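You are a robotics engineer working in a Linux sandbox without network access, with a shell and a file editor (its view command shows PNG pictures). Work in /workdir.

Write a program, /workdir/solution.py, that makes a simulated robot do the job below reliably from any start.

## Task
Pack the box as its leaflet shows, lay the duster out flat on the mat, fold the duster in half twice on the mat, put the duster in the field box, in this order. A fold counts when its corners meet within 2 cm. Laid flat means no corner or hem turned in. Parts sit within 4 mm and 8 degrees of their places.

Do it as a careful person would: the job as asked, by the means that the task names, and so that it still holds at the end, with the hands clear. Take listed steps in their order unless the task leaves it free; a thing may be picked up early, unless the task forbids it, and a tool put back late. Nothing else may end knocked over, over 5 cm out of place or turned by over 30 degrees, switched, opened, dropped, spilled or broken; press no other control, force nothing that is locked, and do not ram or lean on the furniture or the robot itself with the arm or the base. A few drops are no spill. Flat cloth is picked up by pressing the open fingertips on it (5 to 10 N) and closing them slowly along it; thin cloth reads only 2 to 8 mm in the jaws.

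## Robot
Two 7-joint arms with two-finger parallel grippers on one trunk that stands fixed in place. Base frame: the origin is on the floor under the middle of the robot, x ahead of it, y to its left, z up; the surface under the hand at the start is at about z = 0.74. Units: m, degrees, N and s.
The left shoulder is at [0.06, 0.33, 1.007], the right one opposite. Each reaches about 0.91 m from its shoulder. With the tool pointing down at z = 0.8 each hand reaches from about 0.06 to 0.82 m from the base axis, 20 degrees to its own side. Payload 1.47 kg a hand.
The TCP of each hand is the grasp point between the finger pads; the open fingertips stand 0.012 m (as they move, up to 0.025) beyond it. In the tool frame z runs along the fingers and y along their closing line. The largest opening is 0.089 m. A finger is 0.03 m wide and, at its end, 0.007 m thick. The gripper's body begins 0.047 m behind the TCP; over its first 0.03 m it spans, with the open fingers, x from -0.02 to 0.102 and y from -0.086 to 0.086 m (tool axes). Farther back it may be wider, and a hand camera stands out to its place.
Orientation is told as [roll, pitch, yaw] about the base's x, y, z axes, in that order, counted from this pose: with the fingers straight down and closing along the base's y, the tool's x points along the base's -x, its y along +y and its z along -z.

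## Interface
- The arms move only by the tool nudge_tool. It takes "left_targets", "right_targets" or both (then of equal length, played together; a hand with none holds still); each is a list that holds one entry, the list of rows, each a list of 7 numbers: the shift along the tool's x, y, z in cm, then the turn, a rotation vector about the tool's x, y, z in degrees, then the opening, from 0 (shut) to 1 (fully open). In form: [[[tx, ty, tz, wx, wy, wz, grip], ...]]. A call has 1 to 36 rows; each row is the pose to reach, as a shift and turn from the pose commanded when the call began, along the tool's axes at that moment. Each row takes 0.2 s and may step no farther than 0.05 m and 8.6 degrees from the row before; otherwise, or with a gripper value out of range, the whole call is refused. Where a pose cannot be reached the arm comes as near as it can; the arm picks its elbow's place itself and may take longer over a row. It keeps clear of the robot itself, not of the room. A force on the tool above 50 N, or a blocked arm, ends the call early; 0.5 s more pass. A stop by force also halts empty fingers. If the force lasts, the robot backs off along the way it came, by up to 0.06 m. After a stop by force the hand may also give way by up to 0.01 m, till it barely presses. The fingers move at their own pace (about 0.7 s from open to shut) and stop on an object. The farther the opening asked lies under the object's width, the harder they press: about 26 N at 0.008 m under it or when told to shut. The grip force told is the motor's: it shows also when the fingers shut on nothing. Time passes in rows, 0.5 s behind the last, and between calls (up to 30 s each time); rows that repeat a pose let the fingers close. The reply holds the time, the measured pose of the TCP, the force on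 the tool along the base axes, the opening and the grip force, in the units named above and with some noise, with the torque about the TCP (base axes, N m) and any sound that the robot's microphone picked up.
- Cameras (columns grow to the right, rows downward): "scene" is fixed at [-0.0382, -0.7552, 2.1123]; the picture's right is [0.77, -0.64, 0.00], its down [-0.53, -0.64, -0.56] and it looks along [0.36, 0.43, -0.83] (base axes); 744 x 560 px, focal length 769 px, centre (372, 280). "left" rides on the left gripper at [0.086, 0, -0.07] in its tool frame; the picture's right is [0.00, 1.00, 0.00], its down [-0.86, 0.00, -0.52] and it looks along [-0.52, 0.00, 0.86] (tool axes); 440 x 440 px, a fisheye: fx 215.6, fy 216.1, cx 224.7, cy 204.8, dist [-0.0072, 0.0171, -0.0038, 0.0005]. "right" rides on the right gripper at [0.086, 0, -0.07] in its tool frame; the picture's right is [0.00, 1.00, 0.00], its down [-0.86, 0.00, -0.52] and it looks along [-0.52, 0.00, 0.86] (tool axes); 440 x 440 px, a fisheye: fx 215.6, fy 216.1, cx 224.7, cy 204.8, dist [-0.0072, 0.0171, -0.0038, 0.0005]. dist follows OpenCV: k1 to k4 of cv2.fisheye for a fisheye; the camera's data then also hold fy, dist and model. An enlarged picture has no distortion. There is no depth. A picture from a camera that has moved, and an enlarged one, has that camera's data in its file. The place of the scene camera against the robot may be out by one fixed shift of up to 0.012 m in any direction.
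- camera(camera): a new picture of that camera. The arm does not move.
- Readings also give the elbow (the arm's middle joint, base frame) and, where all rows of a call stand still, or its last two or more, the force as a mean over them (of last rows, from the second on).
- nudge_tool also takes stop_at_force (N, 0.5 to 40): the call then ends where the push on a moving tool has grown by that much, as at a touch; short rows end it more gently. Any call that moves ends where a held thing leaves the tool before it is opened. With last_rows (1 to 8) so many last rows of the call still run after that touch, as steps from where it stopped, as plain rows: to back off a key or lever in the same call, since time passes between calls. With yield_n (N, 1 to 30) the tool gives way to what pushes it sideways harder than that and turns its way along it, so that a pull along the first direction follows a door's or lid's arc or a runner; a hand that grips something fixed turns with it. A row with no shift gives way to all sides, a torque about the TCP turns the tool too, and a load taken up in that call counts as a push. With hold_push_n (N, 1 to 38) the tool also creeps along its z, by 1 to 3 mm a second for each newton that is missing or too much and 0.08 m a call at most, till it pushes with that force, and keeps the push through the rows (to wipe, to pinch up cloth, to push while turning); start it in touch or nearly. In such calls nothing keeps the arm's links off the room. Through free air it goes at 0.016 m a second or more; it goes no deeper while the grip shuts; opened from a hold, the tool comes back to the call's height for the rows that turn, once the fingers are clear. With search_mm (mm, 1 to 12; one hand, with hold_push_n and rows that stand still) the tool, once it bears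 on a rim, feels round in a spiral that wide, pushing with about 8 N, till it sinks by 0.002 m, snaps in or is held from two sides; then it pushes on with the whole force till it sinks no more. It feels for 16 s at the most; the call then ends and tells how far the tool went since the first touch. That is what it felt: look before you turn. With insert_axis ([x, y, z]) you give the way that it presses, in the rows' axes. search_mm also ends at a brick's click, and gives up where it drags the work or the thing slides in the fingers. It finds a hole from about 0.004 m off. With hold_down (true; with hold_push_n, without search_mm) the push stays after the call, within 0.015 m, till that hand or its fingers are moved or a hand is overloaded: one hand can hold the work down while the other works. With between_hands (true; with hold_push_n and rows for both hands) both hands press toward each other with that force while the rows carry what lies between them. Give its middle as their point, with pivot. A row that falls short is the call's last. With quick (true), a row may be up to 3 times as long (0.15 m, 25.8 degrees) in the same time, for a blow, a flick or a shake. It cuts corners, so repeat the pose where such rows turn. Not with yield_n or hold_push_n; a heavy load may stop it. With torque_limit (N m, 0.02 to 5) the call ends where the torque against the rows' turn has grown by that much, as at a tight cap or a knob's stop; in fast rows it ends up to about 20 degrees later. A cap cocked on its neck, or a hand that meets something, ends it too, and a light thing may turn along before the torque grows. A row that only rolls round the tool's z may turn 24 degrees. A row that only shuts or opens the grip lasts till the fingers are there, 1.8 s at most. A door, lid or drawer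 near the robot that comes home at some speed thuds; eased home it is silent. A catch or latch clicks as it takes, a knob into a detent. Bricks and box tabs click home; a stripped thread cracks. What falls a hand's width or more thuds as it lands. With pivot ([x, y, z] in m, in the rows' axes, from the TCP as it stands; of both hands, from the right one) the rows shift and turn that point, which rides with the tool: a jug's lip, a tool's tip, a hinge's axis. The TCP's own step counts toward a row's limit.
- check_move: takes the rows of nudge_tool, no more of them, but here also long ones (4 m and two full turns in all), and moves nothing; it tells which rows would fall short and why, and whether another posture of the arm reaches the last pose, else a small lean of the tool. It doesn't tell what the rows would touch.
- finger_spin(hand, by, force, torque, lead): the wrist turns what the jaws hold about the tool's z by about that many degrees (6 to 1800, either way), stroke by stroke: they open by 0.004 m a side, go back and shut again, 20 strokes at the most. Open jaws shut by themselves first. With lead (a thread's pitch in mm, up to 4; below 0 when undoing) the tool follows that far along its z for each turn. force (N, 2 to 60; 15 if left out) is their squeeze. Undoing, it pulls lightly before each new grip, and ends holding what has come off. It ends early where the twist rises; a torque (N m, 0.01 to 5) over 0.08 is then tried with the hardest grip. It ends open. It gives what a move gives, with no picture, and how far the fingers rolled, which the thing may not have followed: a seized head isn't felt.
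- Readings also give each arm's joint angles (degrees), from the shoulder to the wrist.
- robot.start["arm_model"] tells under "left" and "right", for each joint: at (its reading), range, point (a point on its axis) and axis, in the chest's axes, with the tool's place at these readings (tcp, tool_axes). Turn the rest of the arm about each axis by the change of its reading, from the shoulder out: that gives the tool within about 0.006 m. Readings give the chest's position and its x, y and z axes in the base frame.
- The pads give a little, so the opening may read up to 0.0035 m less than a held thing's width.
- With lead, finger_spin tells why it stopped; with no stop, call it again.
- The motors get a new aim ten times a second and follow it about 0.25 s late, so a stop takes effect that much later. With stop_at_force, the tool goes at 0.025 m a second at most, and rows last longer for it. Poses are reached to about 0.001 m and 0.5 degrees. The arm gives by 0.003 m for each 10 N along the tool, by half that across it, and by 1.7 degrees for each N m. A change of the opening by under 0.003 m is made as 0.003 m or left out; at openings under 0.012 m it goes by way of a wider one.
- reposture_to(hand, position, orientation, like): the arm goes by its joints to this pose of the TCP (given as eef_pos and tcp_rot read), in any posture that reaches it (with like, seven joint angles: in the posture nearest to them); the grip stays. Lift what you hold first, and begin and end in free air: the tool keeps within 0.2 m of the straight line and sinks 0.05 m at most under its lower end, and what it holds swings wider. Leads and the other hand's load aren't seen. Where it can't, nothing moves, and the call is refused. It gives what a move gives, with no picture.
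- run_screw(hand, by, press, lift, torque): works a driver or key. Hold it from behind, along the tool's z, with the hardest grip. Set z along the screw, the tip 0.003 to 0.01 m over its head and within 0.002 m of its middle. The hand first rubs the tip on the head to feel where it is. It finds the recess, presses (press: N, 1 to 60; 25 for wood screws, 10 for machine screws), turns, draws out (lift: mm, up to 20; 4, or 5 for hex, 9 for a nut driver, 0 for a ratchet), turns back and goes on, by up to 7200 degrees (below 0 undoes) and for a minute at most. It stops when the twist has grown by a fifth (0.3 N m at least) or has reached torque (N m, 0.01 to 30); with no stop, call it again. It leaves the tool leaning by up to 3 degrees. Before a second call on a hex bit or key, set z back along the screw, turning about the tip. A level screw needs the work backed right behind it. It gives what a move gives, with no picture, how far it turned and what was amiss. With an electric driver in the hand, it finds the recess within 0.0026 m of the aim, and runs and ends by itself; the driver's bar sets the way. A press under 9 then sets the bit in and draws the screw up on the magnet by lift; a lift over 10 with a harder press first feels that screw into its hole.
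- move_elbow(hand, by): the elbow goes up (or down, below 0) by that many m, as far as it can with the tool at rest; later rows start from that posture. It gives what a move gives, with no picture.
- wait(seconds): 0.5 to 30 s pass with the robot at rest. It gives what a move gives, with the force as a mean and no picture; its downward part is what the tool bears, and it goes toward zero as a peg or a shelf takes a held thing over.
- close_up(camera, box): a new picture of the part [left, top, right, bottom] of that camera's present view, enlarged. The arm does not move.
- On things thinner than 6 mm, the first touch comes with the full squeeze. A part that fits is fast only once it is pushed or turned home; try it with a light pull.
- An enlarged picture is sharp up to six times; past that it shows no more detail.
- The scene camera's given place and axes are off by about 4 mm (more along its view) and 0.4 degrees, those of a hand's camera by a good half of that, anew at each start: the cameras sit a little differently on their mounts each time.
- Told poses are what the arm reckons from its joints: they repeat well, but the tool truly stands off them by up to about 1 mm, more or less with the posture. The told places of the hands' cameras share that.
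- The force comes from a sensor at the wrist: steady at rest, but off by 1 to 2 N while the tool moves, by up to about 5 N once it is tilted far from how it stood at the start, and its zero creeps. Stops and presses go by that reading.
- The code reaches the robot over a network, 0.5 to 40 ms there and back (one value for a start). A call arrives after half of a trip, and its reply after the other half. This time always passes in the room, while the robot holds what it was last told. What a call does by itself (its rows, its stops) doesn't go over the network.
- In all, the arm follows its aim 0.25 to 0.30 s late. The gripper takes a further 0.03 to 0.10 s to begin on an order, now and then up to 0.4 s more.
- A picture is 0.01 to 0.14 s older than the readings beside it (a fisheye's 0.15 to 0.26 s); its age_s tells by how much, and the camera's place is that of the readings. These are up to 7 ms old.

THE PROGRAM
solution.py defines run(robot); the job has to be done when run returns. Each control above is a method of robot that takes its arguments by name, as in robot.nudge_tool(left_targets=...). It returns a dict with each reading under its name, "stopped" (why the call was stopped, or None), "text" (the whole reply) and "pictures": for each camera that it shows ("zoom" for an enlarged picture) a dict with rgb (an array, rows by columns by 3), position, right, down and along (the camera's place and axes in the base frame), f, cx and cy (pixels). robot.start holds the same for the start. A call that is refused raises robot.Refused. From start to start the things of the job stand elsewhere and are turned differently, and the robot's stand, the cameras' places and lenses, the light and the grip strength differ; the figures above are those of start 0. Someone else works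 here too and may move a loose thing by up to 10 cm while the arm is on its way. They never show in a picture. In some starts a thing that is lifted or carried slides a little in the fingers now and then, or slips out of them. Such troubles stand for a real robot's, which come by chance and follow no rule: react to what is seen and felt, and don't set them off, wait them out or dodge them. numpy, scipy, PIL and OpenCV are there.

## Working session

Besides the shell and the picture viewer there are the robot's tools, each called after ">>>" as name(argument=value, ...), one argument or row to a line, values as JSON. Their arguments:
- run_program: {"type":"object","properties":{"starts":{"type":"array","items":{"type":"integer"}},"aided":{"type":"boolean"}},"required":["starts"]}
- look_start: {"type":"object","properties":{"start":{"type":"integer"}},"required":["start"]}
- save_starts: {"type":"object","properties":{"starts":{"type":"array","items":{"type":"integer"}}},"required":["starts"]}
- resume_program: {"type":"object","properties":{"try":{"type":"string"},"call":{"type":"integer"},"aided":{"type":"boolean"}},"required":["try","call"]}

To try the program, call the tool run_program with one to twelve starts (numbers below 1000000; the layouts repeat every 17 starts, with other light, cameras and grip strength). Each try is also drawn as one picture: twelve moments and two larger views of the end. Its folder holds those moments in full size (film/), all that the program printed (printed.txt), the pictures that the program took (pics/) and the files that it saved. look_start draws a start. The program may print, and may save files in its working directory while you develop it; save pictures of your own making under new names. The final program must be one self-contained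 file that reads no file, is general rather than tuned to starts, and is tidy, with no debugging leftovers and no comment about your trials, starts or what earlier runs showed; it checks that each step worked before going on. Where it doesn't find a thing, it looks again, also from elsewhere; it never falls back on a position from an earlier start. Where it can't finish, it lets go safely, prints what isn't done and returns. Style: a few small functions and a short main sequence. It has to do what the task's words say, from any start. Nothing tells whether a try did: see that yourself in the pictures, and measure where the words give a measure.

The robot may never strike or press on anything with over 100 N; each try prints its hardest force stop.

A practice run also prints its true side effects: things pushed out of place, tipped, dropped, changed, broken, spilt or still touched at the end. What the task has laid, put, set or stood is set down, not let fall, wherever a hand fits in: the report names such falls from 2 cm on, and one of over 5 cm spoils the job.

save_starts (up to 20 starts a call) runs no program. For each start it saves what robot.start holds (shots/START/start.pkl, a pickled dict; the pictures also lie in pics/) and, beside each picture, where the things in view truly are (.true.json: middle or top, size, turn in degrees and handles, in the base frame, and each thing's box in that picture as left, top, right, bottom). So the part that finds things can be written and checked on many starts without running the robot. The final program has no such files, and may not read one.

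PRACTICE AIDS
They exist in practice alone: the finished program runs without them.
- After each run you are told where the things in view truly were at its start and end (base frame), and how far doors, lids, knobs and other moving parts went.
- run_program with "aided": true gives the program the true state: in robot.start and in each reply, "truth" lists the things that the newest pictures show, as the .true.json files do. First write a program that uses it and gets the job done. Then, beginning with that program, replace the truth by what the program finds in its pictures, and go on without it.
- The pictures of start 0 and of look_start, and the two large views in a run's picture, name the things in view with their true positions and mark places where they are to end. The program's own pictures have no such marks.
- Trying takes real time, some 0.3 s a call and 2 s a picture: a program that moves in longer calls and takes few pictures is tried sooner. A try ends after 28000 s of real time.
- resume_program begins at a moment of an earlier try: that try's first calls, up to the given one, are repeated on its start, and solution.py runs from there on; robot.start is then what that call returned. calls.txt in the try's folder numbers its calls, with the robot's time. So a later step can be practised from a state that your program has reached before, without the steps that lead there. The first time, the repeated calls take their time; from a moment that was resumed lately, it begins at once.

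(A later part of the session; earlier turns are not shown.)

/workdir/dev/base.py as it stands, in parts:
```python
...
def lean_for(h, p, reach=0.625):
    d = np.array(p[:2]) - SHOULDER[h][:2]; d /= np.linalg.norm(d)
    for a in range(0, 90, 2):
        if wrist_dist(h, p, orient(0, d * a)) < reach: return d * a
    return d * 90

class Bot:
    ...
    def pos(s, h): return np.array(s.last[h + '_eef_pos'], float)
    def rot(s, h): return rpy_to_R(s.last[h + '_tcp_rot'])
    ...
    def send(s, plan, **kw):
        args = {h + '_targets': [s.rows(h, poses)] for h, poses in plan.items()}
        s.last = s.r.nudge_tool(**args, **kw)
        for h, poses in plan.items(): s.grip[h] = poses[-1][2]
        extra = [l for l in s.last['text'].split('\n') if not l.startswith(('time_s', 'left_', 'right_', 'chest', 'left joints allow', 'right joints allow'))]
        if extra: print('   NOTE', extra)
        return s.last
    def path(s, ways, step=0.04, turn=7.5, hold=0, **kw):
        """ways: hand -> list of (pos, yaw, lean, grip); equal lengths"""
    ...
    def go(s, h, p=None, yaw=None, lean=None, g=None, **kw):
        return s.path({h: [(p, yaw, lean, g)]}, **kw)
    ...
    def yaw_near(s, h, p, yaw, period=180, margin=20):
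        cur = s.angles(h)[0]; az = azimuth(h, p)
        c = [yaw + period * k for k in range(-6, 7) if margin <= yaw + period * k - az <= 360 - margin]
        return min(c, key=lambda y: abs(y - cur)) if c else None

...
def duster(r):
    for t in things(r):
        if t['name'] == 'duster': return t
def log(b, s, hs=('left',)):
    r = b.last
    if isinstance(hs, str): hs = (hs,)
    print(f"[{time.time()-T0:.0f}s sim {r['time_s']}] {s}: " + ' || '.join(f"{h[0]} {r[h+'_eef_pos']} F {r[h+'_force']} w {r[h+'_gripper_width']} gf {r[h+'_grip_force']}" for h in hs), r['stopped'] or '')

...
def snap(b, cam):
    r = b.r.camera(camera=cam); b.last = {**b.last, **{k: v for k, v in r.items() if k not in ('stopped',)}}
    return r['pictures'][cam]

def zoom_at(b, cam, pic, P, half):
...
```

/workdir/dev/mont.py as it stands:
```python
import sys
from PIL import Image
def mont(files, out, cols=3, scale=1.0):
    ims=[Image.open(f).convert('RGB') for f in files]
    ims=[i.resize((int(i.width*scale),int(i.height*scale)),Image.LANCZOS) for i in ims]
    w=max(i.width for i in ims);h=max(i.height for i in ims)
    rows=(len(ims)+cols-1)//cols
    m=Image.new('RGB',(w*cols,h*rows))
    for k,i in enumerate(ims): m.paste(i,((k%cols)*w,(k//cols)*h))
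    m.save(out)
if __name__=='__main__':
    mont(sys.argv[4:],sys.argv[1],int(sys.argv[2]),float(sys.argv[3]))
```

>>> run_program(
  starts=[15,9,7,1],
  aided=true,
)

```text
start 15: the program ran to its end; ended at 18 s after 13 calls; force stops 0; side effects: pit cloth is still touched; picture: runs/004_start15/film.png
truly, at the start (base frame, m): flight pack middle [0.558, -0.376, 0.795], turned 163.0 degrees; flight pack middle [0.67, -0.433, 0.795], turned 2.0 degrees; glue bottle middle [0.695, -0.307, 0.791], turned 88.0 degrees; propeller tube middle [0.64, -0.329, 0.807], turned -62.0 degrees; cell checker middle [0.545, -0.591, 0.778], turned 18.0 degrees; duster middle [0.614, 0.017, 0.761], its own corners [[0.553, 0.107, 0.741], [0.524, 0.035, 0.745], [0.737, -0.085, 0.741], [0.591, 0.059, 0.781]], 18% lying open; mat top [0.482, 0.024, 0.74], turned -90.0 degrees; field box top [0.344, -0.421, 0.746], turned -90.0 degrees; field box middle [0.375, -0.421, 0.763], turned -90.0 degrees
truly, at the end (base frame, m): flight pack middle [0.558, -0.376, 0.795], turned 163.0 degrees; flight pack middle [0.67, -0.433, 0.795], turned 2.0 degrees; glue bottle middle [0.695, -0.307, 0.791], turned 88.0 degrees; propeller tube middle [0.64, -0.329, 0.807], turned -62.0 degrees; duster middle [0.481, 0.037, 1.182], its own corners [[0.414, 0.05, 1.135], [0.473, -0.007, 1.024], [0.515, -0.071, 1.131], [0.464, 0.111, 1.23]], 12% lying open; mat top [0.482, 0.024, 0.74], turned -90.0 degrees; field box top [0.344, -0.421, 0.746], turned -90.0 degrees; field box middle [0.375, -0.421, 0.763], turned -90.0 degrees; field box leaflet middle [0.869, -0.304, 0.873], turned -87.0 degrees
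{'name': 'duster', 'centre': [0.614, 0.017, 0.761], 'corners': [[0.737, -0.085, 0.741], [0.54, 0.117, 0.76], [0.516, 0.098, 0.759], [0.715, -0.088, 0.745]], 'top_z': 0.815, 'own_corners': [[0.553, 0.107, 0.741], [0.524, 0.035, 0.745], [0.737, -0.085, 0.741], [0.591, 0.059, 0.781]], 'lies_open': 0.18}
lean [ 0. -0.]
[6s sim 4.0] above: l [0.6135, 0.0173, 0.8595] F [-0.1, 0.0, 0.1] w 0.0526 gf 0.1 
[10s sim 5.0] above: l [0.6151, 0.0165, 0.8008] F [0.3, -0.3, 0.8] w 0.0526 gf 0.1 
   NOTE ["stopped in row 2 (left hand): the force on the tool changed by as much as was asked; the commanded pose now lies on the row's line, as far along as the tool got"]
[25s sim 7.2] touch: l [0.6145, 0.017, 0.7711] F [0.6, -0.6, 2.0] w 0.0526 gf 0.9 stopped in row 2 (left hand): the force on the tool changed by as much as was asked; the commanded pose now lies on the row's line, as far along as the tool got
[63s sim 10.8] shut: l [0.6161, 0.0161, 0.7771] F [1.0, -0.5, 7.3] w 0.0129 gf 25.3 
[89s sim 12.9] up: l [0.5499, 0.0503, 0.9463] F [0.0, -0.3, 0.0] w 0.0074 gf 25.9 
[112s sim 15.7] up: l [0.4812, 0.0506, 1.2496] F [0.2, 0.1, -0.8] w 0.0074 gf 25.6 || r [0.4501, -0.3, 0.9998] F [-0.4, 0.5, -0.1] w 0.0889 gf 0.0 
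{'name': 'duster', 'centre': [0.481, 0.037, 1.181], 'corners': [[0.543, -0.042, 1.141], [0.514, 0.102, 1.184], [0.441, 0.124, 1.126], [0.444, -0.05, 1.15]], 'top_z': 1.25, 'own_corners': [[0.414, 0.05, 1.134], [0.471, -0.007, 1.023], [0.511, -0.066, 1.126], [0.464, 0.111, 1.229]], 'lies_open': 0.12}
[136s sim 18.3] wait: l [0.4811, 0.0508, 1.2501] F [0.1, -0.1, -0.3] w 0.0074 gf 26.2 
{'name': 'duster', 'centre': [0.481, 0.037, 1.182], 'corners': [[0.544, -0.042, 1.143], [0.513, 0.102, 1.185], [0.439, 0.124, 1.127], [0.446, -0.05, 1.151]], 'top_z': 1.251, 'own_corners': [[0.414, 0.051, 1.135], [0.472, -0.007, 1.024], [0.515, -0.071, 1.131], [0.464, 0.111, 1.23]], 'lies_open': 0.12}

start 9: the program ran to its end; ended at 19 s after 13 calls; force stops 0; side effects: pit cloth is still touched; picture: runs/004_start9/film.png
truly, at the start (base frame, m): flight pack middle [0.635, -0.551, 0.795], turned 59.0 degrees; flight pack middle [0.504, -0.59, 0.795], turned -6.0 degrees; glue bottle middle [0.565, -0.504, 0.791], turned -115.0 degrees; propeller tube middle [0.555, -0.348, 0.807], turned 18.0 degrees; cell checker middle [0.601, -0.406, 0.778], turned 90.0 degrees; duster middle [0.575, 0.004, 0.76], its own corners [[0.536, 0.104, 0.741], [0.478, 0.043, 0.741], [0.647, -0.127, 0.741], [0.701, 0.019, 0.741]], 22% lying open; mat top [0.482, 0.024, 0.74], turned -90.0 degrees; field box top [0.343, -0.421, 0.746], turned -90.0 degrees; charging chart middle [0.243, -0.764, 0.873], turned 0.0 degrees; field box middle [0.375, -0.421, 0.763], turned -90.0 degrees
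truly, at the end (base frame, m): flight pack middle [0.635, -0.551, 0.795], turned 59.0 degrees; flight pack middle [0.504, -0.59, 0.795], turned -6.0 degrees; propeller tube middle [0.555, -0.348, 0.807], turned 18.0 degrees; cell checker middle [0.601, -0.406, 0.778], turned 90.0 degrees; duster middle [0.482, 0.035, 1.178], its own corners [[0.423, 0.121, 1.107], [0.456, -0.02, 1.016], [0.535, -0.053, 1.143], [0.544, 0.076, 1.128]], 13% lying open; mat top [0.482, 0.024, 0.74], turned -90.0 degrees; field box middle [0.375, -0.421, 0.763], turned -90.0 degrees; field box leaflet middle [0.848, -0.335, 0.873], turned -97.0 degrees
{'name': 'duster', 'centre': [0.575, 0.004, 0.76], 'corners': [[0.701, 0.019, 0.741], [0.501, 0.105, 0.765], [0.477, 0.033, 0.75], [0.62, -0.14, 0.741]], 'top_z': 0.803, 'own_corners': [[0.536, 0.104, 0.741], [0.478, 0.043, 0.741], [0.647, -0.127, 0.741], [0.701, 0.019, 0.741]], 'lies_open': 0.22}
lean [ 0. -0.]
[5s sim 3.7] above: l [0.5757, 0.0044, 0.8606] F [0.0, -0.3, 0.1] w 0.0529 gf 0.1 
[8s sim 4.7] above: l [0.5752, 0.0036, 0.7995] F [-0.1, 0.0, 0.2] w 0.0529 gf 0.0 
   NOTE ["stopped in row 2 (left hand): the force on the tool changed by as much as was asked; the commanded pose now lies on the row's line, as far along as the tool got"]
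[21s sim 7.0] touch: l [0.5753, 0.0038, 0.7691] F [0.2, -0.2, 1.4] w 0.0529 gf 0.7 stopped in row 2 (left hand): the force on the tool changed by as much as was asked; the commanded pose now lies on the row's line, as far along as the tool got
[49s sim 11.2] shut: l [0.5775, 0.0038, 0.7746] F [1.5, 0.5, 6.9] w 0.0081 gf 26.9 
[70s sim 13.2] up: l [0.5483, 0.05, 0.9448] F [-0.1, -0.1, -0.7] w 0.0051 gf 19.6 
[94s sim 16.0] up: l [0.4812, 0.0501, 1.2497] F [0.3, 0.0, -0.7] w 0.0051 gf 19.0 || r [0.4501, -0.2999, 1.0005] F [-0.2, 0.1, -0.1] w 0.0888 gf 0.1 
{'name': 'duster', 'centre': [0.482, 0.034, 1.177], 'corners': [[0.553, -0.061, 1.162], [0.523, 0.109, 1.187], [0.422, 0.12, 1.106], [0.458, -0.046, 1.129]], 'top_z': 1.255, 'own_corners': [[0.422, 0.12, 1.106], [0.451, -0.021, 1.016], [0.533, -0.054, 1.141], [0.543, 0.077, 1.127]], 'lies_open': 0.13}
[108s sim 18.6] wait: l [0.4809, 0.0504, 1.2501] F [-0.1, -0.1, -0.5] w 0.0051 gf 19.6 
{'name': 'duster', 'centre': [0.482, 0.035, 1.178], 'corners': [[0.555, -0.06, 1.164], [0.523, 0.109, 1.188], [0.423, 0.121, 1.107], [0.46, -0.046, 1.13]], 'top_z': 1.256, 'own_corners': [[0.423, 0.121, 1.107], [0.455, -0.021, 1.016], [0.535, -0.053, 1.143], [0.544, 0.076, 1.128]], 'lies_open': 0.13}

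start 7: the program ran to its end; ended at 18 s after 13 calls; force stops 0; side effects: pit cloth is still touched; picture: runs/004_start7/film.png
truly, at the start (base frame, m): flight pack middle [0.472, -0.585, 0.795], turned -90.0 degrees; flight pack middle [0.597, -0.318, 0.795], turned 163.0 degrees; glue bottle middle [0.671, -0.346, 0.791], turned 14.0 degrees; propeller tube middle [0.554, -0.459, 0.807], turned 107.0 degrees; cell checker middle [0.664, -0.404, 0.778], turned 81.0 degrees; duster middle [0.58, 0.056, 0.76], its own corners [[0.527, 0.15, 0.741], [0.481, 0.082, 0.748], [0.683, -0.082, 0.741], [0.572, 0.126, 0.747]], 20% lying open; mat top [0.482, 0.024, 0.74], turned -90.0 degrees; field box top [0.343, -0.421, 0.746], turned -90.0 degrees; charging chart middle [0.243, -0.764, 0.873], turned 0.0 degrees; field box middle [0.375, -0.421, 0.763], turned -90.0 degrees
truly, at the end (base frame, m): flight pack middle [0.472, -0.585, 0.795], turned -90.0 degrees; flight pack middle [0.597, -0.318, 0.795], turned 163.0 degrees; glue bottle middle [0.671, -0.346, 0.791], turned 14.0 degrees; propeller tube middle [0.554, -0.459, 0.807], turned 107.0 degrees; cell checker middle [0.664, -0.404, 0.778], turned 81.0 degrees; duster middle [0.483, 0.04, 1.186], its own corners [[0.455, 0.145, 1.118], [0.452, 0.03, 1.026], [0.522, -0.077, 1.143], [0.496, 0.129, 1.211]], 13% lying open; mat top [0.482, 0.024, 0.74], turned -90.0 degrees; field box top [0.343, -0.421, 0.746], turned -90.0 degrees; field box middle [0.375, -0.421, 0.763], turned -90.0 degrees; field box leaflet middle [0.859, -0.324, 0.873], turned -84.0 degrees
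{'name': 'duster', 'centre': [0.58, 0.056, 0.76], 'corners': [[0.669, 0.091, 0.741], [0.515, 0.167, 0.757], [0.481, 0.082, 0.748], [0.683, -0.082, 0.741]], 'top_z': 0.809, 'own_corners': [[0.527, 0.15, 0.741], [0.481, 0.082, 0.748], [0.683, -0.082, 0.741], [0.572, 0.126, 0.747]], 'lies_open': 0.2}
lean [ 0. -0.]
[4s sim 3.0] above: l [0.58, 0.0554, 0.86] F [-0.2, -0.3, -0.4] w 0.0537 gf 0.0 
[8s sim 4.0] above: l [0.5805, 0.0571, 0.8] F [0.0, 0.2, 0.4] w 0.0537 gf 0.0 
   NOTE ["stopped in row 2 (left hand): the force on the tool changed by as much as was asked; the commanded pose now lies on the row's line, as far along as the tool got"]
[21s sim 6.2] touch: l [0.5807, 0.0559, 0.7728] F [-0.2, -0.5, 1.7] w 0.0541 gf 0.3 stopped in row 2 (left hand): the force on the tool changed by as much as was asked; the commanded pose now lies on the row's line, as far along as the tool got
[52s sim 10.2] shut: l [0.5816, 0.0555, 0.7732] F [1.0, 0.0, 6.2] w 0.0065 gf 20.0 
[74s sim 12.0] up: l [0.5492, 0.0489, 0.9458] F [0.2, -0.3, -0.4] w 0.0061 gf 18.9 
[99s sim 14.8] up: l [0.4803, 0.0496, 1.2499] F [-0.2, 0.2, -0.6] w 0.0061 gf 19.7 || r [0.45, -0.3005, 0.9999] F [0.2, -0.9, 0.0] w 0.0887 gf 0.0 
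{'name': 'duster', 'centre': [0.482, 0.039, 1.185], 'corners': [[0.544, 0.064, 1.179], [0.453, 0.145, 1.117], [0.412, -0.016, 1.125], [0.52, -0.074, 1.14]], 'top_z': 1.257, 'own_corners': [[0.453, 0.145, 1.117], [0.447, 0.025, 1.026], [0.52, -0.074, 1.14], [0.496, 0.129, 1.21]], 'lies_open': 0.13}
[115s sim 17.4] wait: l [0.4803, 0.05, 1.2504] F [-0.8, 0.1, -0.4] w 0.0061 gf 19.8 
{'name': 'duster', 'centre': [0.483, 0.04, 1.186], 'corners': [[0.545, 0.065, 1.18], [0.455, 0.145, 1.118], [0.415, -0.015, 1.124], [0.522, -0.077, 1.143]], 'top_z': 1.257, 'own_corners': [[0.455, 0.145, 1.118], [0.451, 0.03, 1.026], [0.522, -0.077, 1.143], [0.496, 0.13, 1.211]], 'lies_open': 0.13}

start 1: the program ran to its end; ended at 18 s after 13 calls; force stops 0; side effects: pit cloth is still touched; picture: runs/004_start1/film.png
truly, at the start (base frame, m): flight pack middle [0.572, -0.334, 0.795], turned -120.0 degrees; flight pack middle [0.675, -0.358, 0.795], turned 35.0 degrees; glue bottle middle [0.562, -0.432, 0.791], turned 102.0 degrees; propeller tube middle [0.646, -0.458, 0.807], turned 151.0 degrees; cell checker middle [0.619, -0.533, 0.778], turned 120.0 degrees; duster middle [0.592, 0.066, 0.761], its own corners [[0.542, 0.159, 0.741], [0.497, 0.099, 0.747], [0.696, -0.058, 0.741], [0.589, 0.12, 0.749]], 20% lying open; mat top [0.482, 0.024, 0.74], turned -90.0 degrees; field box top [0.343, -0.421, 0.746], turned -90.0 degrees; charging chart middle [0.243, -0.764, 0.873], turned 0.0 degrees; field box middle [0.375, -0.421, 0.763], turned -90.0 degrees
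truly, at the end (base frame, m): flight pack middle [0.572, -0.334, 0.795], turned -120.0 degrees; flight pack middle [0.675, -0.358, 0.795], turned 35.0 degrees; glue bottle middle [0.562, -0.432, 0.791], turned 102.0 degrees; propeller tube middle [0.646, -0.458, 0.807], turned 151.0 degrees; cell checker middle [0.619, -0.533, 0.778], turned 120.0 degrees; duster middle [0.482, 0.048, 1.196], its own corners [[0.421, 0.141, 1.156], [0.477, 0.086, 1.075], [0.538, -0.039, 1.122], [0.496, 0.121, 1.225]], 12% lying open; mat top [0.482, 0.024, 0.74], turned -90.0 degrees; field box top [0.343, -0.421, 0.746], turned -90.0 degrees; field box middle [0.375, -0.421, 0.763], turned -90.0 degrees; field box leaflet middle [0.831, -0.359, 0.873], turned -97.0 degrees
{'name': 'duster', 'centre': [0.592, 0.066, 0.761], 'corners': [[0.687, 0.11, 0.746], [0.534, 0.173, 0.757], [0.497, 0.099, 0.747], [0.686, -0.069, 0.741]], 'top_z': 0.812, 'own_corners': [[0.542, 0.159, 0.741], [0.497, 0.099, 0.747], [0.696, -0.058, 0.741], [0.589, 0.12, 0.749]], 'lies_open': 0.2}
lean [ 0. -0.]
[5s sim 3.2] above: l [0.593, 0.0664, 0.8609] F [-0.4, -0.2, 0.0] w 0.0537 gf 0.0 
[8s sim 4.1] above: l [0.5917, 0.066, 0.8002] F [-0.1, 0.5, 0.6] w 0.0537 gf 0.1 
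   NOTE ["stopped in row 2 (left hand): the force on the tool changed by as much as was asked; the commanded pose now lies on the row's line, as far along as the tool got"]
[23s sim 6.2] touch: l [0.592, 0.0664, 0.7735] F [-0.4, 0.3, 1.2] w 0.0537 gf 0.2 stopped in row 2 (left hand): the force on the tool changed by as much as was asked; the commanded pose now lies on the row's line, as far along as the tool got
[58s sim 10.3] shut: l [0.5937, 0.0654, 0.7744] F [1.7, 0.8, 7.0] w 0.0092 gf 22.2 
[80s sim 12.4] up: l [0.5492, 0.0503, 0.9458] F [-0.2, 0.3, -0.4] w 0.0085 gf 20.3 
[104s sim 15.1] up: l [0.4791, 0.0491, 1.2494] F [0.0, 0.3, -0.5] w 0.0085 gf 19.7 || r [0.4509, -0.3001, 1.0001] F [0.9, 0.1, -0.7] w 0.0887 gf 0.2 
{'name': 'duster', 'centre': [0.482, 0.048, 1.195], 'corners': [[0.548, -0.031, 1.13], [0.521, 0.114, 1.128], [0.421, 0.141, 1.156], [0.458, -0.036, 1.178]], 'top_z': 1.257, 'own_corners': [[0.421, 0.141, 1.156], [0.477, 0.086, 1.074], [0.538, -0.04, 1.122], [0.496, 0.121, 1.225]], 'lies_open': 0.12}
[123s sim 17.6] wait: l [0.4789, 0.0492, 1.2497] F [0.1, 0.3, -0.4] w 0.0085 gf 20.5 
{'name': 'duster', 'centre': [0.482, 0.048, 1.196], 'corners': [[0.548, -0.03, 1.131], [0.521, 0.114, 1.128], [0.421, 0.141, 1.156], [0.458, -0.036, 1.178]], 'top_z': 1.257, 'own_corners': [[0.421, 0.141, 1.156], [0.477, 0.086, 1.075], [0.538, -0.039, 1.122], [0.496, 0.121, 1.225]], 'lies_open': 0.12}
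```

```bash
cd /workdir/runs; ls 004_start9/pics;  python3 /workdir/dev/mont.py /workdir/tmp/b.png 4 0.9 $(for s in 15 9 7; do ls 004_start$s/pics/*.png | grep -v 000_ | head -4; done)
```

```text
000_left.json
000_left.png
000_right.json
000_right.png
000_scene.json
000_scene.png
005_left.json
005_left.png
007_left.json
007_left.png
011_right.json
011_right.png
012_zoom.json
012_zoom.png
015_scene.json
015_scene.png
016_zoom.json
016_zoom.png
```

View /workdir/tmp/b.png

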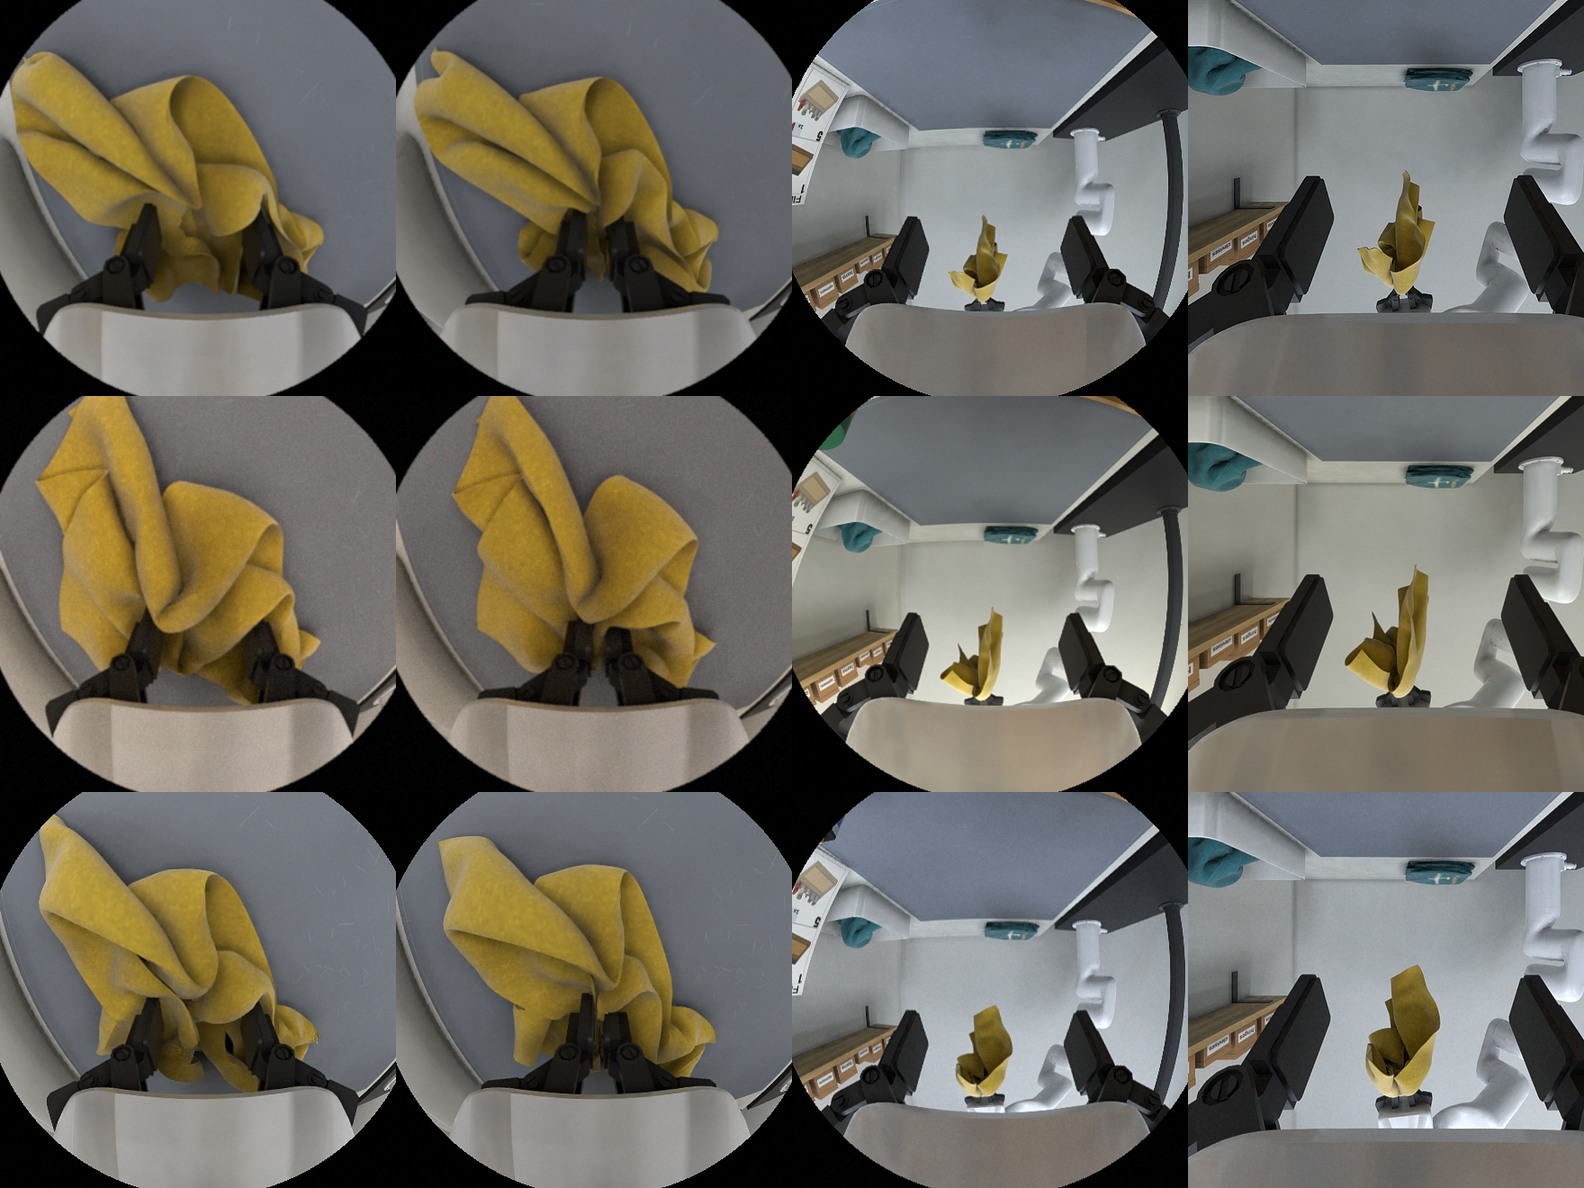

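```bash
cd /workdir; which gcc cc g++ clang tcc rustc go; cat >> dev/base.py <<'EOF'

def other(h): return 'right' if h == 'left' else 'left'
def side(h): return 1 if h == 'left' else -1
def corners(b):
    d = duster(b.last)
    if d is None:
        print('no duster in truth'); return None
    print('   truth', d['own_corners'], 'open', d['lies_open'], 'top', d['top_z'])
    return np.array(d['own_corners'])

def pinch(b, hands, g0, push=6, n=6):
    b.send({h: [(b.pos(h), b.rot(h), g0)] * 3 for h in hands}, hold_push_n=push); log(b, 'press', hands)
    b.send({h: [(b.pos(h), b.rot(h), g) for g in list(np.linspace(g0, 0, n + 1)[1:]) + [0]] for h in hands}, hold_push_n=push); log(b, 'shut', hands)
EOF
cat > dev/e3.py <<'EOF'
def run(robot):
    b = Bot(robot)
    d = duster(robot.start); c = np.array(d['centre']); oc = np.array(d['own_corners'])
    print(d)
    k = max(range(4), key=lambda i: np.linalg.norm(oc[i,:2]-c[:2]) - 5*(oc[i,2]-0.741) - 2*max(0,oc[i,0]-0.7))
    t = oc[k]; u = (c-t)[:2]; u/=np.linalg.norm(u)
    h = 'right' if t[1] < c[1] else 'left'; o = other(h); s = side(h)
    p = np.r_[t[:2] + u*0.015, 0.775]
    yaw = np.degrees(np.arctan2(u[1],u[0])) - 90
    yaw = b.yaw_near(h, p, yaw)
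    ln = lean_for(h, p, 0.64)
    print('corner',k,t,h,'yaw',yaw,'lean',ln)
    b.path({h:[([0.45,0.2*s,1.02],None,None,0.5),([p[0]-0.03,p[1],0.88],yaw,ln,0.5),(p+[0,0,0.03],yaw,ln,0.5)], o:[([0.35,-0.35*s,1.05],None,None,1)]*3}); log(b,'above',h)
    snap(b,h)
    b.go(h,p-[0,0,0.005]); log(b,'low',h)
    pinch(b,[h],0.5)
    snap(b,h)
    top = np.array([0.47, 0.024-0.12*s, 1.27])
    yo = b.yaw_near(o,[0.45,-0.45*s,1.1], 90*s, 360, 10)
    b.path({h:[([0.55,p[1],0.95],None,(0,0),0),(top,None,lean_for(h,top),0)], o:[([0.4,-0.4*s,1.08],None,None,None),([0.45,-0.42*s,1.12],yo,(0,50*s),None)]}); log(b,'up',(h,o))
    pic = snap(b,o); corners(b)
    zoom_at(b,o,pic,top-[0,0,0.25],0.27)
    pic = snap(b,'scene'); corners(b)
    zoom_at(b,'scene',pic,top-[0,0,0.25],0.27)
    end = np.array([0.47, 0.024+0.25*s, 0.79])
    view = [0.42,-0.08*s,1.13]
    b.path({h:[(end,None,(0,0),0)], o:[([0.42,-0.3*s,1.13],None,(0,0),None)]}, step=0.035); log(b,'laid',h)
    b.go(o,[0.42,-0.1*s,1.13],lean=lean_for(o,[0.42,-0.1*s,1.13]))
    pic = snap(b,o); corners(b)
    zoom_at(b,o,pic,[0.47,0.024,0.74],0.3)
EOF
cat dev/base.py dev/e3.py > solution.py
```

```text
which: no gcc in (/usr/local/sbin:/usr/local/bin:/usr/sbin:/usr/bin:/sbin:/bin)
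which: no cc in (/usr/local/sbin:/usr/local/bin:/usr/sbin:/usr/bin:/sbin:/bin)
which: no g++ in (/usr/local/sbin:/usr/local/bin:/usr/sbin:/usr/bin:/sbin:/bin)
which: no clang in (/usr/local/sbin:/usr/local/bin:/usr/sbin:/usr/bin:/sbin:/bin)
which: no tcc in (/usr/local/sbin:/usr/local/bin:/usr/sbin:/usr/bin:/sbin:/bin)
which: no rustc in (/usr/local/sbin:/usr/local/bin:/usr/sbin:/usr/bin:/sbin:/bin)
which: no go in (/usr/local/sbin:/usr/local/bin:/usr/sbin:/usr/bin:/sbin:/bin)
```

>>> run_program(
  starts=[0,1,3,4,6,7,9,11,13,14,15,16],
  aided=true,
)

```text
start 0: the program ran to its end; ended at 21 s after 15 calls; force stops 0; side effects: pit cloth is still touched; picture: runs/005_start0/film.png
truly, at the start (base frame, m): flight pack middle [0.559, -0.413, 0.795], turned 65.0 degrees; flight pack middle [0.641, -0.461, 0.795], turned 174.0 degrees; glue bottle middle [0.597, -0.539, 0.791], turned -156.0 degrees; propeller tube middle [0.635, -0.395, 0.807], turned -169.0 degrees; cell checker middle [0.542, -0.545, 0.778], turned 3.0 degrees; duster middle [0.694, 0.086, 0.761], its own corners [[0.65, 0.173, 0.741], [0.605, 0.092, 0.754], [0.756, -0.012, 0.8], [0.741, 0.162, 0.745]], 17% lying open; mat top [0.482, 0.024, 0.74], turned -90.0 degrees; field box top [0.343, -0.421, 0.746], turned -90.0 degrees; charging chart middle [0.243, -0.764, 0.873], turned 0.0 degrees; field box middle [0.375, -0.421, 0.763], turned -90.0 degrees
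truly, at the end (base frame, m): flight pack middle [0.559, -0.413, 0.795], turned 65.0 degrees; flight pack middle [0.641, -0.461, 0.795], turned 174.0 degrees; glue bottle middle [0.597, -0.539, 0.791], turned -156.0 degrees; propeller tube middle [0.635, -0.395, 0.807], turned -169.0 degrees; cell checker middle [0.542, -0.545, 0.778], turned 3.0 degrees; duster middle [0.479, 0.15, 0.757], its own corners [[0.465, 0.284, 0.741], [0.455, 0.199, 0.741], [0.45, -0.008, 0.741], [0.529, -0.012, 0.753]], 23% lying open; mat top [0.482, 0.024, 0.74], turned -90.0 degrees; field box top [0.343, -0.421, 0.746], turned -90.0 degrees; folded teal t-shirt middle [0.376, 0.453, 0.75], turned -91.0 degrees; folded teal t-shirt middle [0.378, 0.461, 0.771], turned -89.0 degrees; laundry tub middle [0.872, 0.104, 0.782], turned -90.0 degrees; teal t-shirt middle [0.881, 0.114, 0.779], its own corners (two of the hem, then the upper outer ends) [[0.8, 0.119, 0.746], [0.876, 0.137, 0.745], [0.897, 0.015, 0.745], [0.82, 0.187, 0.747]], the middle of its top edge [0.973, 0.061, 0.746], 17% lying open
{'name': 'duster', 'centre': [0.694, 0.086, 0.761], 'corners': [[0.756, -0.043, 0.77], [0.741, 0.162, 0.745], [0.618, 0.177, 0.764], [0.661, 0.01, 0.749]], 'top_z': 0.81, 'own_corners': [[0.65, 0.173, 0.741], [0.605, 0.092, 0.754], [0.756, -0.012, 0.8], [0.741, 0.162, 0.745]], 'lies_open': 0.17}
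corner 0 [0.65  0.173 0.741] left yaw 26.827874010314474 lean [ 0. -0.]
[9s sim 4.2] above: l [0.6574, 0.1593, 0.8057] F [0.1, -0.3, 0.2] w 0.0445 gf 0.2 
[20s sim 5.0] low: l [0.6566, 0.1609, 0.7696] F [-0.2, -0.2, 2.9] w 0.0447 gf 0.6 
[29s sim 6.1] press: l [0.6568, 0.1601, 0.7694] F [-0.2, 0.0, 5.0] w 0.0447 gf 0.5 
[60s sim 9.1] shut: l [0.6578, 0.1606, 0.7723] F [-0.4, 0.4, 6.1] w 0.0075 gf 16.4 
[115s sim 14.7] up: l [0.4713, -0.0966, 1.2677] F [0.1, -0.3, 0.3] w 0.0047 gf 26.3 || r [0.4502, -0.4207, 1.1205] F [0.5, -0.1, 0.5] w 0.0887 gf 0.0 
   truth [[0.469, -0.094, 1.209], [0.451, -0.085, 1.123], [0.472, -0.127, 0.859], [0.497, -0.208, 0.95]] open 0.07 top 1.263
   truth [[0.469, -0.094, 1.209], [0.451, -0.085, 1.122], [0.472, -0.126, 0.859], [0.496, -0.207, 0.95]] open 0.07 top 1.263
[161s sim 19.0] laid: l [0.4725, 0.2738, 0.7893] F [0.1, -0.4, 0.8] w 0.0047 gf 25.3 
   truth [[0.465, 0.284, 0.741], [0.455, 0.199, 0.741], [0.45, -0.008, 0.741], [0.529, -0.012, 0.753]] open 0.23 top 0.793

start 1: the program ran to its end; ended at 38 s after 17 calls; force stops 0; side effects: pit cloth is still touched; picture: runs/005_start1/film.png
truly, at the start (base frame, m): flight pack middle [0.572, -0.334, 0.795], turned -120.0 degrees; flight pack middle [0.675, -0.358, 0.795], turned 35.0 degrees; glue bottle middle [0.562, -0.432, 0.791], turned 102.0 degrees; propeller tube middle [0.646, -0.458, 0.807], turned 151.0 degrees; cell checker middle [0.619, -0.533, 0.778], turned 120.0 degrees; duster middle [0.592, 0.066, 0.761], its own corners [[0.542, 0.159, 0.741], [0.497, 0.099, 0.747], [0.696, -0.058, 0.741], [0.589, 0.12, 0.749]], 20% lying open; mat top [0.482, 0.024, 0.74], turned -90.0 degrees; field box top [0.343, -0.421, 0.746], turned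 -90.0 degrees; charging chart middle [0.243, -0.764, 0.873], turned 0.0 degrees; field box middle [0.375, -0.421, 0.763], turned -90.0 degrees
truly, at the end (base frame, m): flight pack middle [0.572, -0.334, 0.795], turned -120.0 degrees; flight pack middle [0.675, -0.358, 0.795], turned 35.0 degrees; glue bottle middle [0.562, -0.432, 0.791], turned 102.0 degrees; propeller tube middle [0.646, -0.458, 0.807], turned 151.0 degrees; cell checker middle [0.619, -0.533, 0.778], turned 120.0 degrees; duster middle [0.49, -0.013, 0.753], its own corners [[0.485, 0.2, 0.741], [0.424, 0.024, 0.741], [0.465, -0.241, 0.752], [0.561, -0.089, 0.741]], 39% lying open; mat top [0.482, 0.024, 0.74], turned -90.0 degrees; field box top [0.343, -0.421, 0.746], turned -90.0 degrees; field box middle [0.375, -0.421, 0.763], turned -90.0 degrees; field box leaflet middle [0.831, -0.359, 0.873], turned -97.0 degrees
{'name': 'duster', 'centre': [0.592, 0.066, 0.761], 'corners': [[0.687, 0.11, 0.746], [0.534, 0.173, 0.757], [0.497, 0.099, 0.747], [0.686, -0.069, 0.741]], 'top_z': 0.812, 'own_corners': [[0.542, 0.159, 0.741], [0.497, 0.099, 0.747], [0.696, -0.058, 0.741], [0.589, 0.12, 0.749]], 'lies_open': 0.2}
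corner 2 [ 0.696 -0.058  0.741] right yaw 219.98688624496418 lean [0. 0.]
[22s sim 10.7] above: r [0.6868, -0.0468, 0.8043] F [0.0, -0.1, -0.2] w 0.0445 gf 0.0 
[32s sim 11.6] low: r [0.6855, -0.0468, 0.7704] F [-0.3, 0.2, -0.5] w 0.0445 gf 0.0 
[41s sim 12.7] press: r [0.6867, -0.0465, 0.7653] F [-1.2, -0.6, 5.2] w 0.0449 gf 1.2 
[115s sim 20.7] shut: r [0.6873, -0.0453, 0.7664] F [-1.0, 0.9, 6.5] w 0.0024 gf 12.3 
   NOTE ['the left wrist leant on something, up to 24 N']
[201s sim 32.4] up: r [0.4696, 0.1439, 1.2705] F [0.2, -0.3, -1.5] w 0.002 gf 11.5 || l [0.4499, 0.4162, 1.1215] F [0.2, 0.3, 0.1] w 0.0887 gf 0.1 
   truth [[0.475, 0.211, 0.771], [0.436, 0.118, 0.848], [0.477, 0.149, 1.232], [0.501, 0.211, 1.009]] open 0.08 top 1.255
   truth [[0.475, 0.211, 0.771], [0.436, 0.119, 0.848], [0.477, 0.149, 1.232], [0.501, 0.211, 1.009]] open 0.08 top 1.255
   NOTE ['the left wrist leant on something, up to 17 N']
[235s sim 36.7] laid: r [0.4699, -0.2261, 0.7894] F [-0.1, 0.2, -0.1] w 0.002 gf 11.5 
   truth [[0.485, 0.2, 0.741], [0.424, 0.024, 0.741], [0.465, -0.241, 0.752], [0.561, -0.089, 0.741]] open 0.39 top 0.78

start 3: the program ran to its end; ended at 20 s after 15 calls; force stops 0; side effects: pit cloth is still touched; picture: runs/005_start3/film.png
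truly, at the start (base frame, m): flight pack middle [0.554, -0.442, 0.795], turned -119.0 degrees; flight pack middle [0.633, -0.552, 0.795], turned -25.0 degrees; glue bottle middle [0.626, -0.492, 0.791], turned 41.0 degrees; propeller tube middle [0.604, -0.364, 0.807], turned 176.0 degrees; cell checker middle [0.622, -0.287, 0.778], turned -72.0 degrees; duster middle [0.666, 0.005, 0.762], its own corners [[0.605, 0.087, 0.741], [0.569, 0.022, 0.747], [0.776, -0.113, 0.746], [0.716, 0.078, 0.741]], 19% lying open; mat top [0.482, 0.024, 0.74], turned -90.0 degrees; field box top [0.344, -0.421, 0.746], turned -90.0 degrees; charging chart middle [0.243, -0.764, 0.873], turned 0.0 degrees; field box middle [0.375, -0.421, 0.763], turned -90.0 degrees; folded teal t-shirt middle [0.378, 0.461, 0.771], turned -89.0 degrees
truly, at the end (base frame, m): flight pack middle [0.554, -0.442, 0.795], turned -119.0 degrees; flight pack middle [0.633, -0.552, 0.795], turned -25.0 degrees; glue bottle middle [0.626, -0.492, 0.791], turned 41.0 degrees; propeller tube middle [0.604, -0.364, 0.807], turned 176.0 degrees; cell checker middle [0.622, -0.287, 0.778], turned -72.0 degrees; duster middle [0.439, 0.096, 0.755], its own corners [[0.462, 0.26, 0.741], [0.423, 0.068, 0.741], [0.361, -0.11, 0.742], [0.511, 0.057, 0.741]], 33% lying open; mat top [0.482, 0.024, 0.74], turned -90.0 degrees; field box top [0.344, -0.421, 0.746], turned -90.0 degrees; folded teal t-shirt middle [0.376, 0.453, 0.75], turned -91.0 degrees; folded teal t-shirt middle [0.378, 0.461, 0.771], turned -89.0 degrees; laundry tub middle [0.872, 0.104, 0.782], turned -90.0 degrees; teal t-shirt middle [0.881, 0.114, 0.779], its own corners (two of the hem, then the upper outer ends) [[0.8, 0.119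, 0.746], [0.876, 0.137, 0.745], [0.897, 0.016, 0.745], [0.82, 0.187, 0.747]], the middle of its top edge [0.973, 0.062, 0.746], 17% lying open
{'name': 'duster', 'centre': [0.666, 0.005, 0.762], 'corners': [[0.739, 0.072, 0.753], [0.601, 0.1, 0.758], [0.57, 0.015, 0.759], [0.776, -0.113, 0.746]], 'top_z': 0.811, 'own_corners': [[0.605, 0.087, 0.741], [0.569, 0.022, 0.747], [0.776, -0.113, 0.746], [0.716, 0.078, 0.741]], 'lies_open': 0.19}
corner 0 [0.605 0.087 0.741] left yaw 36.64564916462035 lean [ 0. -0.]
[15s sim 4.3] above: l [0.6142, 0.0747, 0.8048] F [-0.2, 0.0, -0.4] w 0.0448 gf 0.0 
[26s sim 5.2] low: l [0.6142, 0.0753, 0.771] F [0.1, -0.5, 1.7] w 0.0448 gf 0.3 
[43s sim 6.4] press: l [0.6141, 0.0751, 0.7694] F [-0.7, -0.5, 4.8] w 0.0451 gf 0.3 
[65s sim 8.5] shut: l [0.6159, 0.0751, 0.7711] F [0.7, -0.5, 6.1] w 0.0111 gf 27.4 
[120s sim 13.9] up: l [0.4665, -0.0976, 1.2652] F [0.4, 0.3, -0.4] w 0.0105 gf 25.0 || r [0.45, -0.4197, 1.1201] F [0.0, 0.5, 0.4] w 0.0888 gf 0.1 
   truth [[0.465, -0.109, 1.197], [0.44, -0.098, 0.973], [0.385, -0.142, 0.811], [0.553, -0.112, 0.932]] open 0.1 top 1.257
   truth [[0.465, -0.109, 1.197], [0.44, -0.1, 0.973], [0.383, -0.143, 0.811], [0.552, -0.108, 0.931]] open 0.1 top 1.257
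[163s sim 18.2] laid: l [0.4699, 0.2745, 0.7894] F [-0.1, 0.0, -0.2] w 0.0105 gf 25.8 
   truth [[0.462, 0.26, 0.741], [0.423, 0.068, 0.741], [0.361, -0.11, 0.742], [0.511, 0.057, 0.741]] open 0.33 top 0.788

start 4: the program ran to its end; ended at 25 s after 15 calls; force stops 0; side effects: pit cloth is still touched; picture: runs/005_start4/film.png
truly, at the start (base frame, m): flight pack middle [0.573, -0.399, 0.795], turned -76.0 degrees; flight pack middle [0.629, -0.392, 0.795], turned -90.0 degrees; glue bottle middle [0.649, -0.498, 0.791], turned 60.0 degrees; propeller tube middle [0.657, -0.307, 0.807], turned -171.0 degrees; cell checker middle [0.582, -0.488, 0.778], turned 131.0 degrees; duster middle [0.688, 0.021, 0.763], its own corners [[0.624, 0.107, 0.741], [0.597, 0.017, 0.748], [0.799, -0.068, 0.741], [0.64, 0.078, 0.784]], 18% lying open; mat top [0.482, 0.024, 0.74], turned -90.0 degrees; field box top [0.343, -0.421, 0.746], turned -90.0 degrees; field box middle [0.375, -0.421, 0.763], turned -90.0 degrees; field box leaflet middle [0.861, -0.318, 0.873], turned -95.0 degrees; teal t-shirt middle [0.881, 0.114, 0.779], its own corners (two of the hem, then the upper outer ends) [[0.8, 0.119, 0.746], [0.876, 0.137, 0.745], [0.897, 0.015, 0.745], [0.82, 0.187, 0.747]], the middle of its top edge [0.973, 0.061, 0.746], 17% lying open; laundry tub middle [0.872, 0.104, 0.782], turned -90.0 degrees; folded teal t-shirt middle [0.378, 0.461, 0.771], turned -89.0 degrees; folded teal t-shirt middle [0.376, 0.453, 0.75], turned -91.0 degrees
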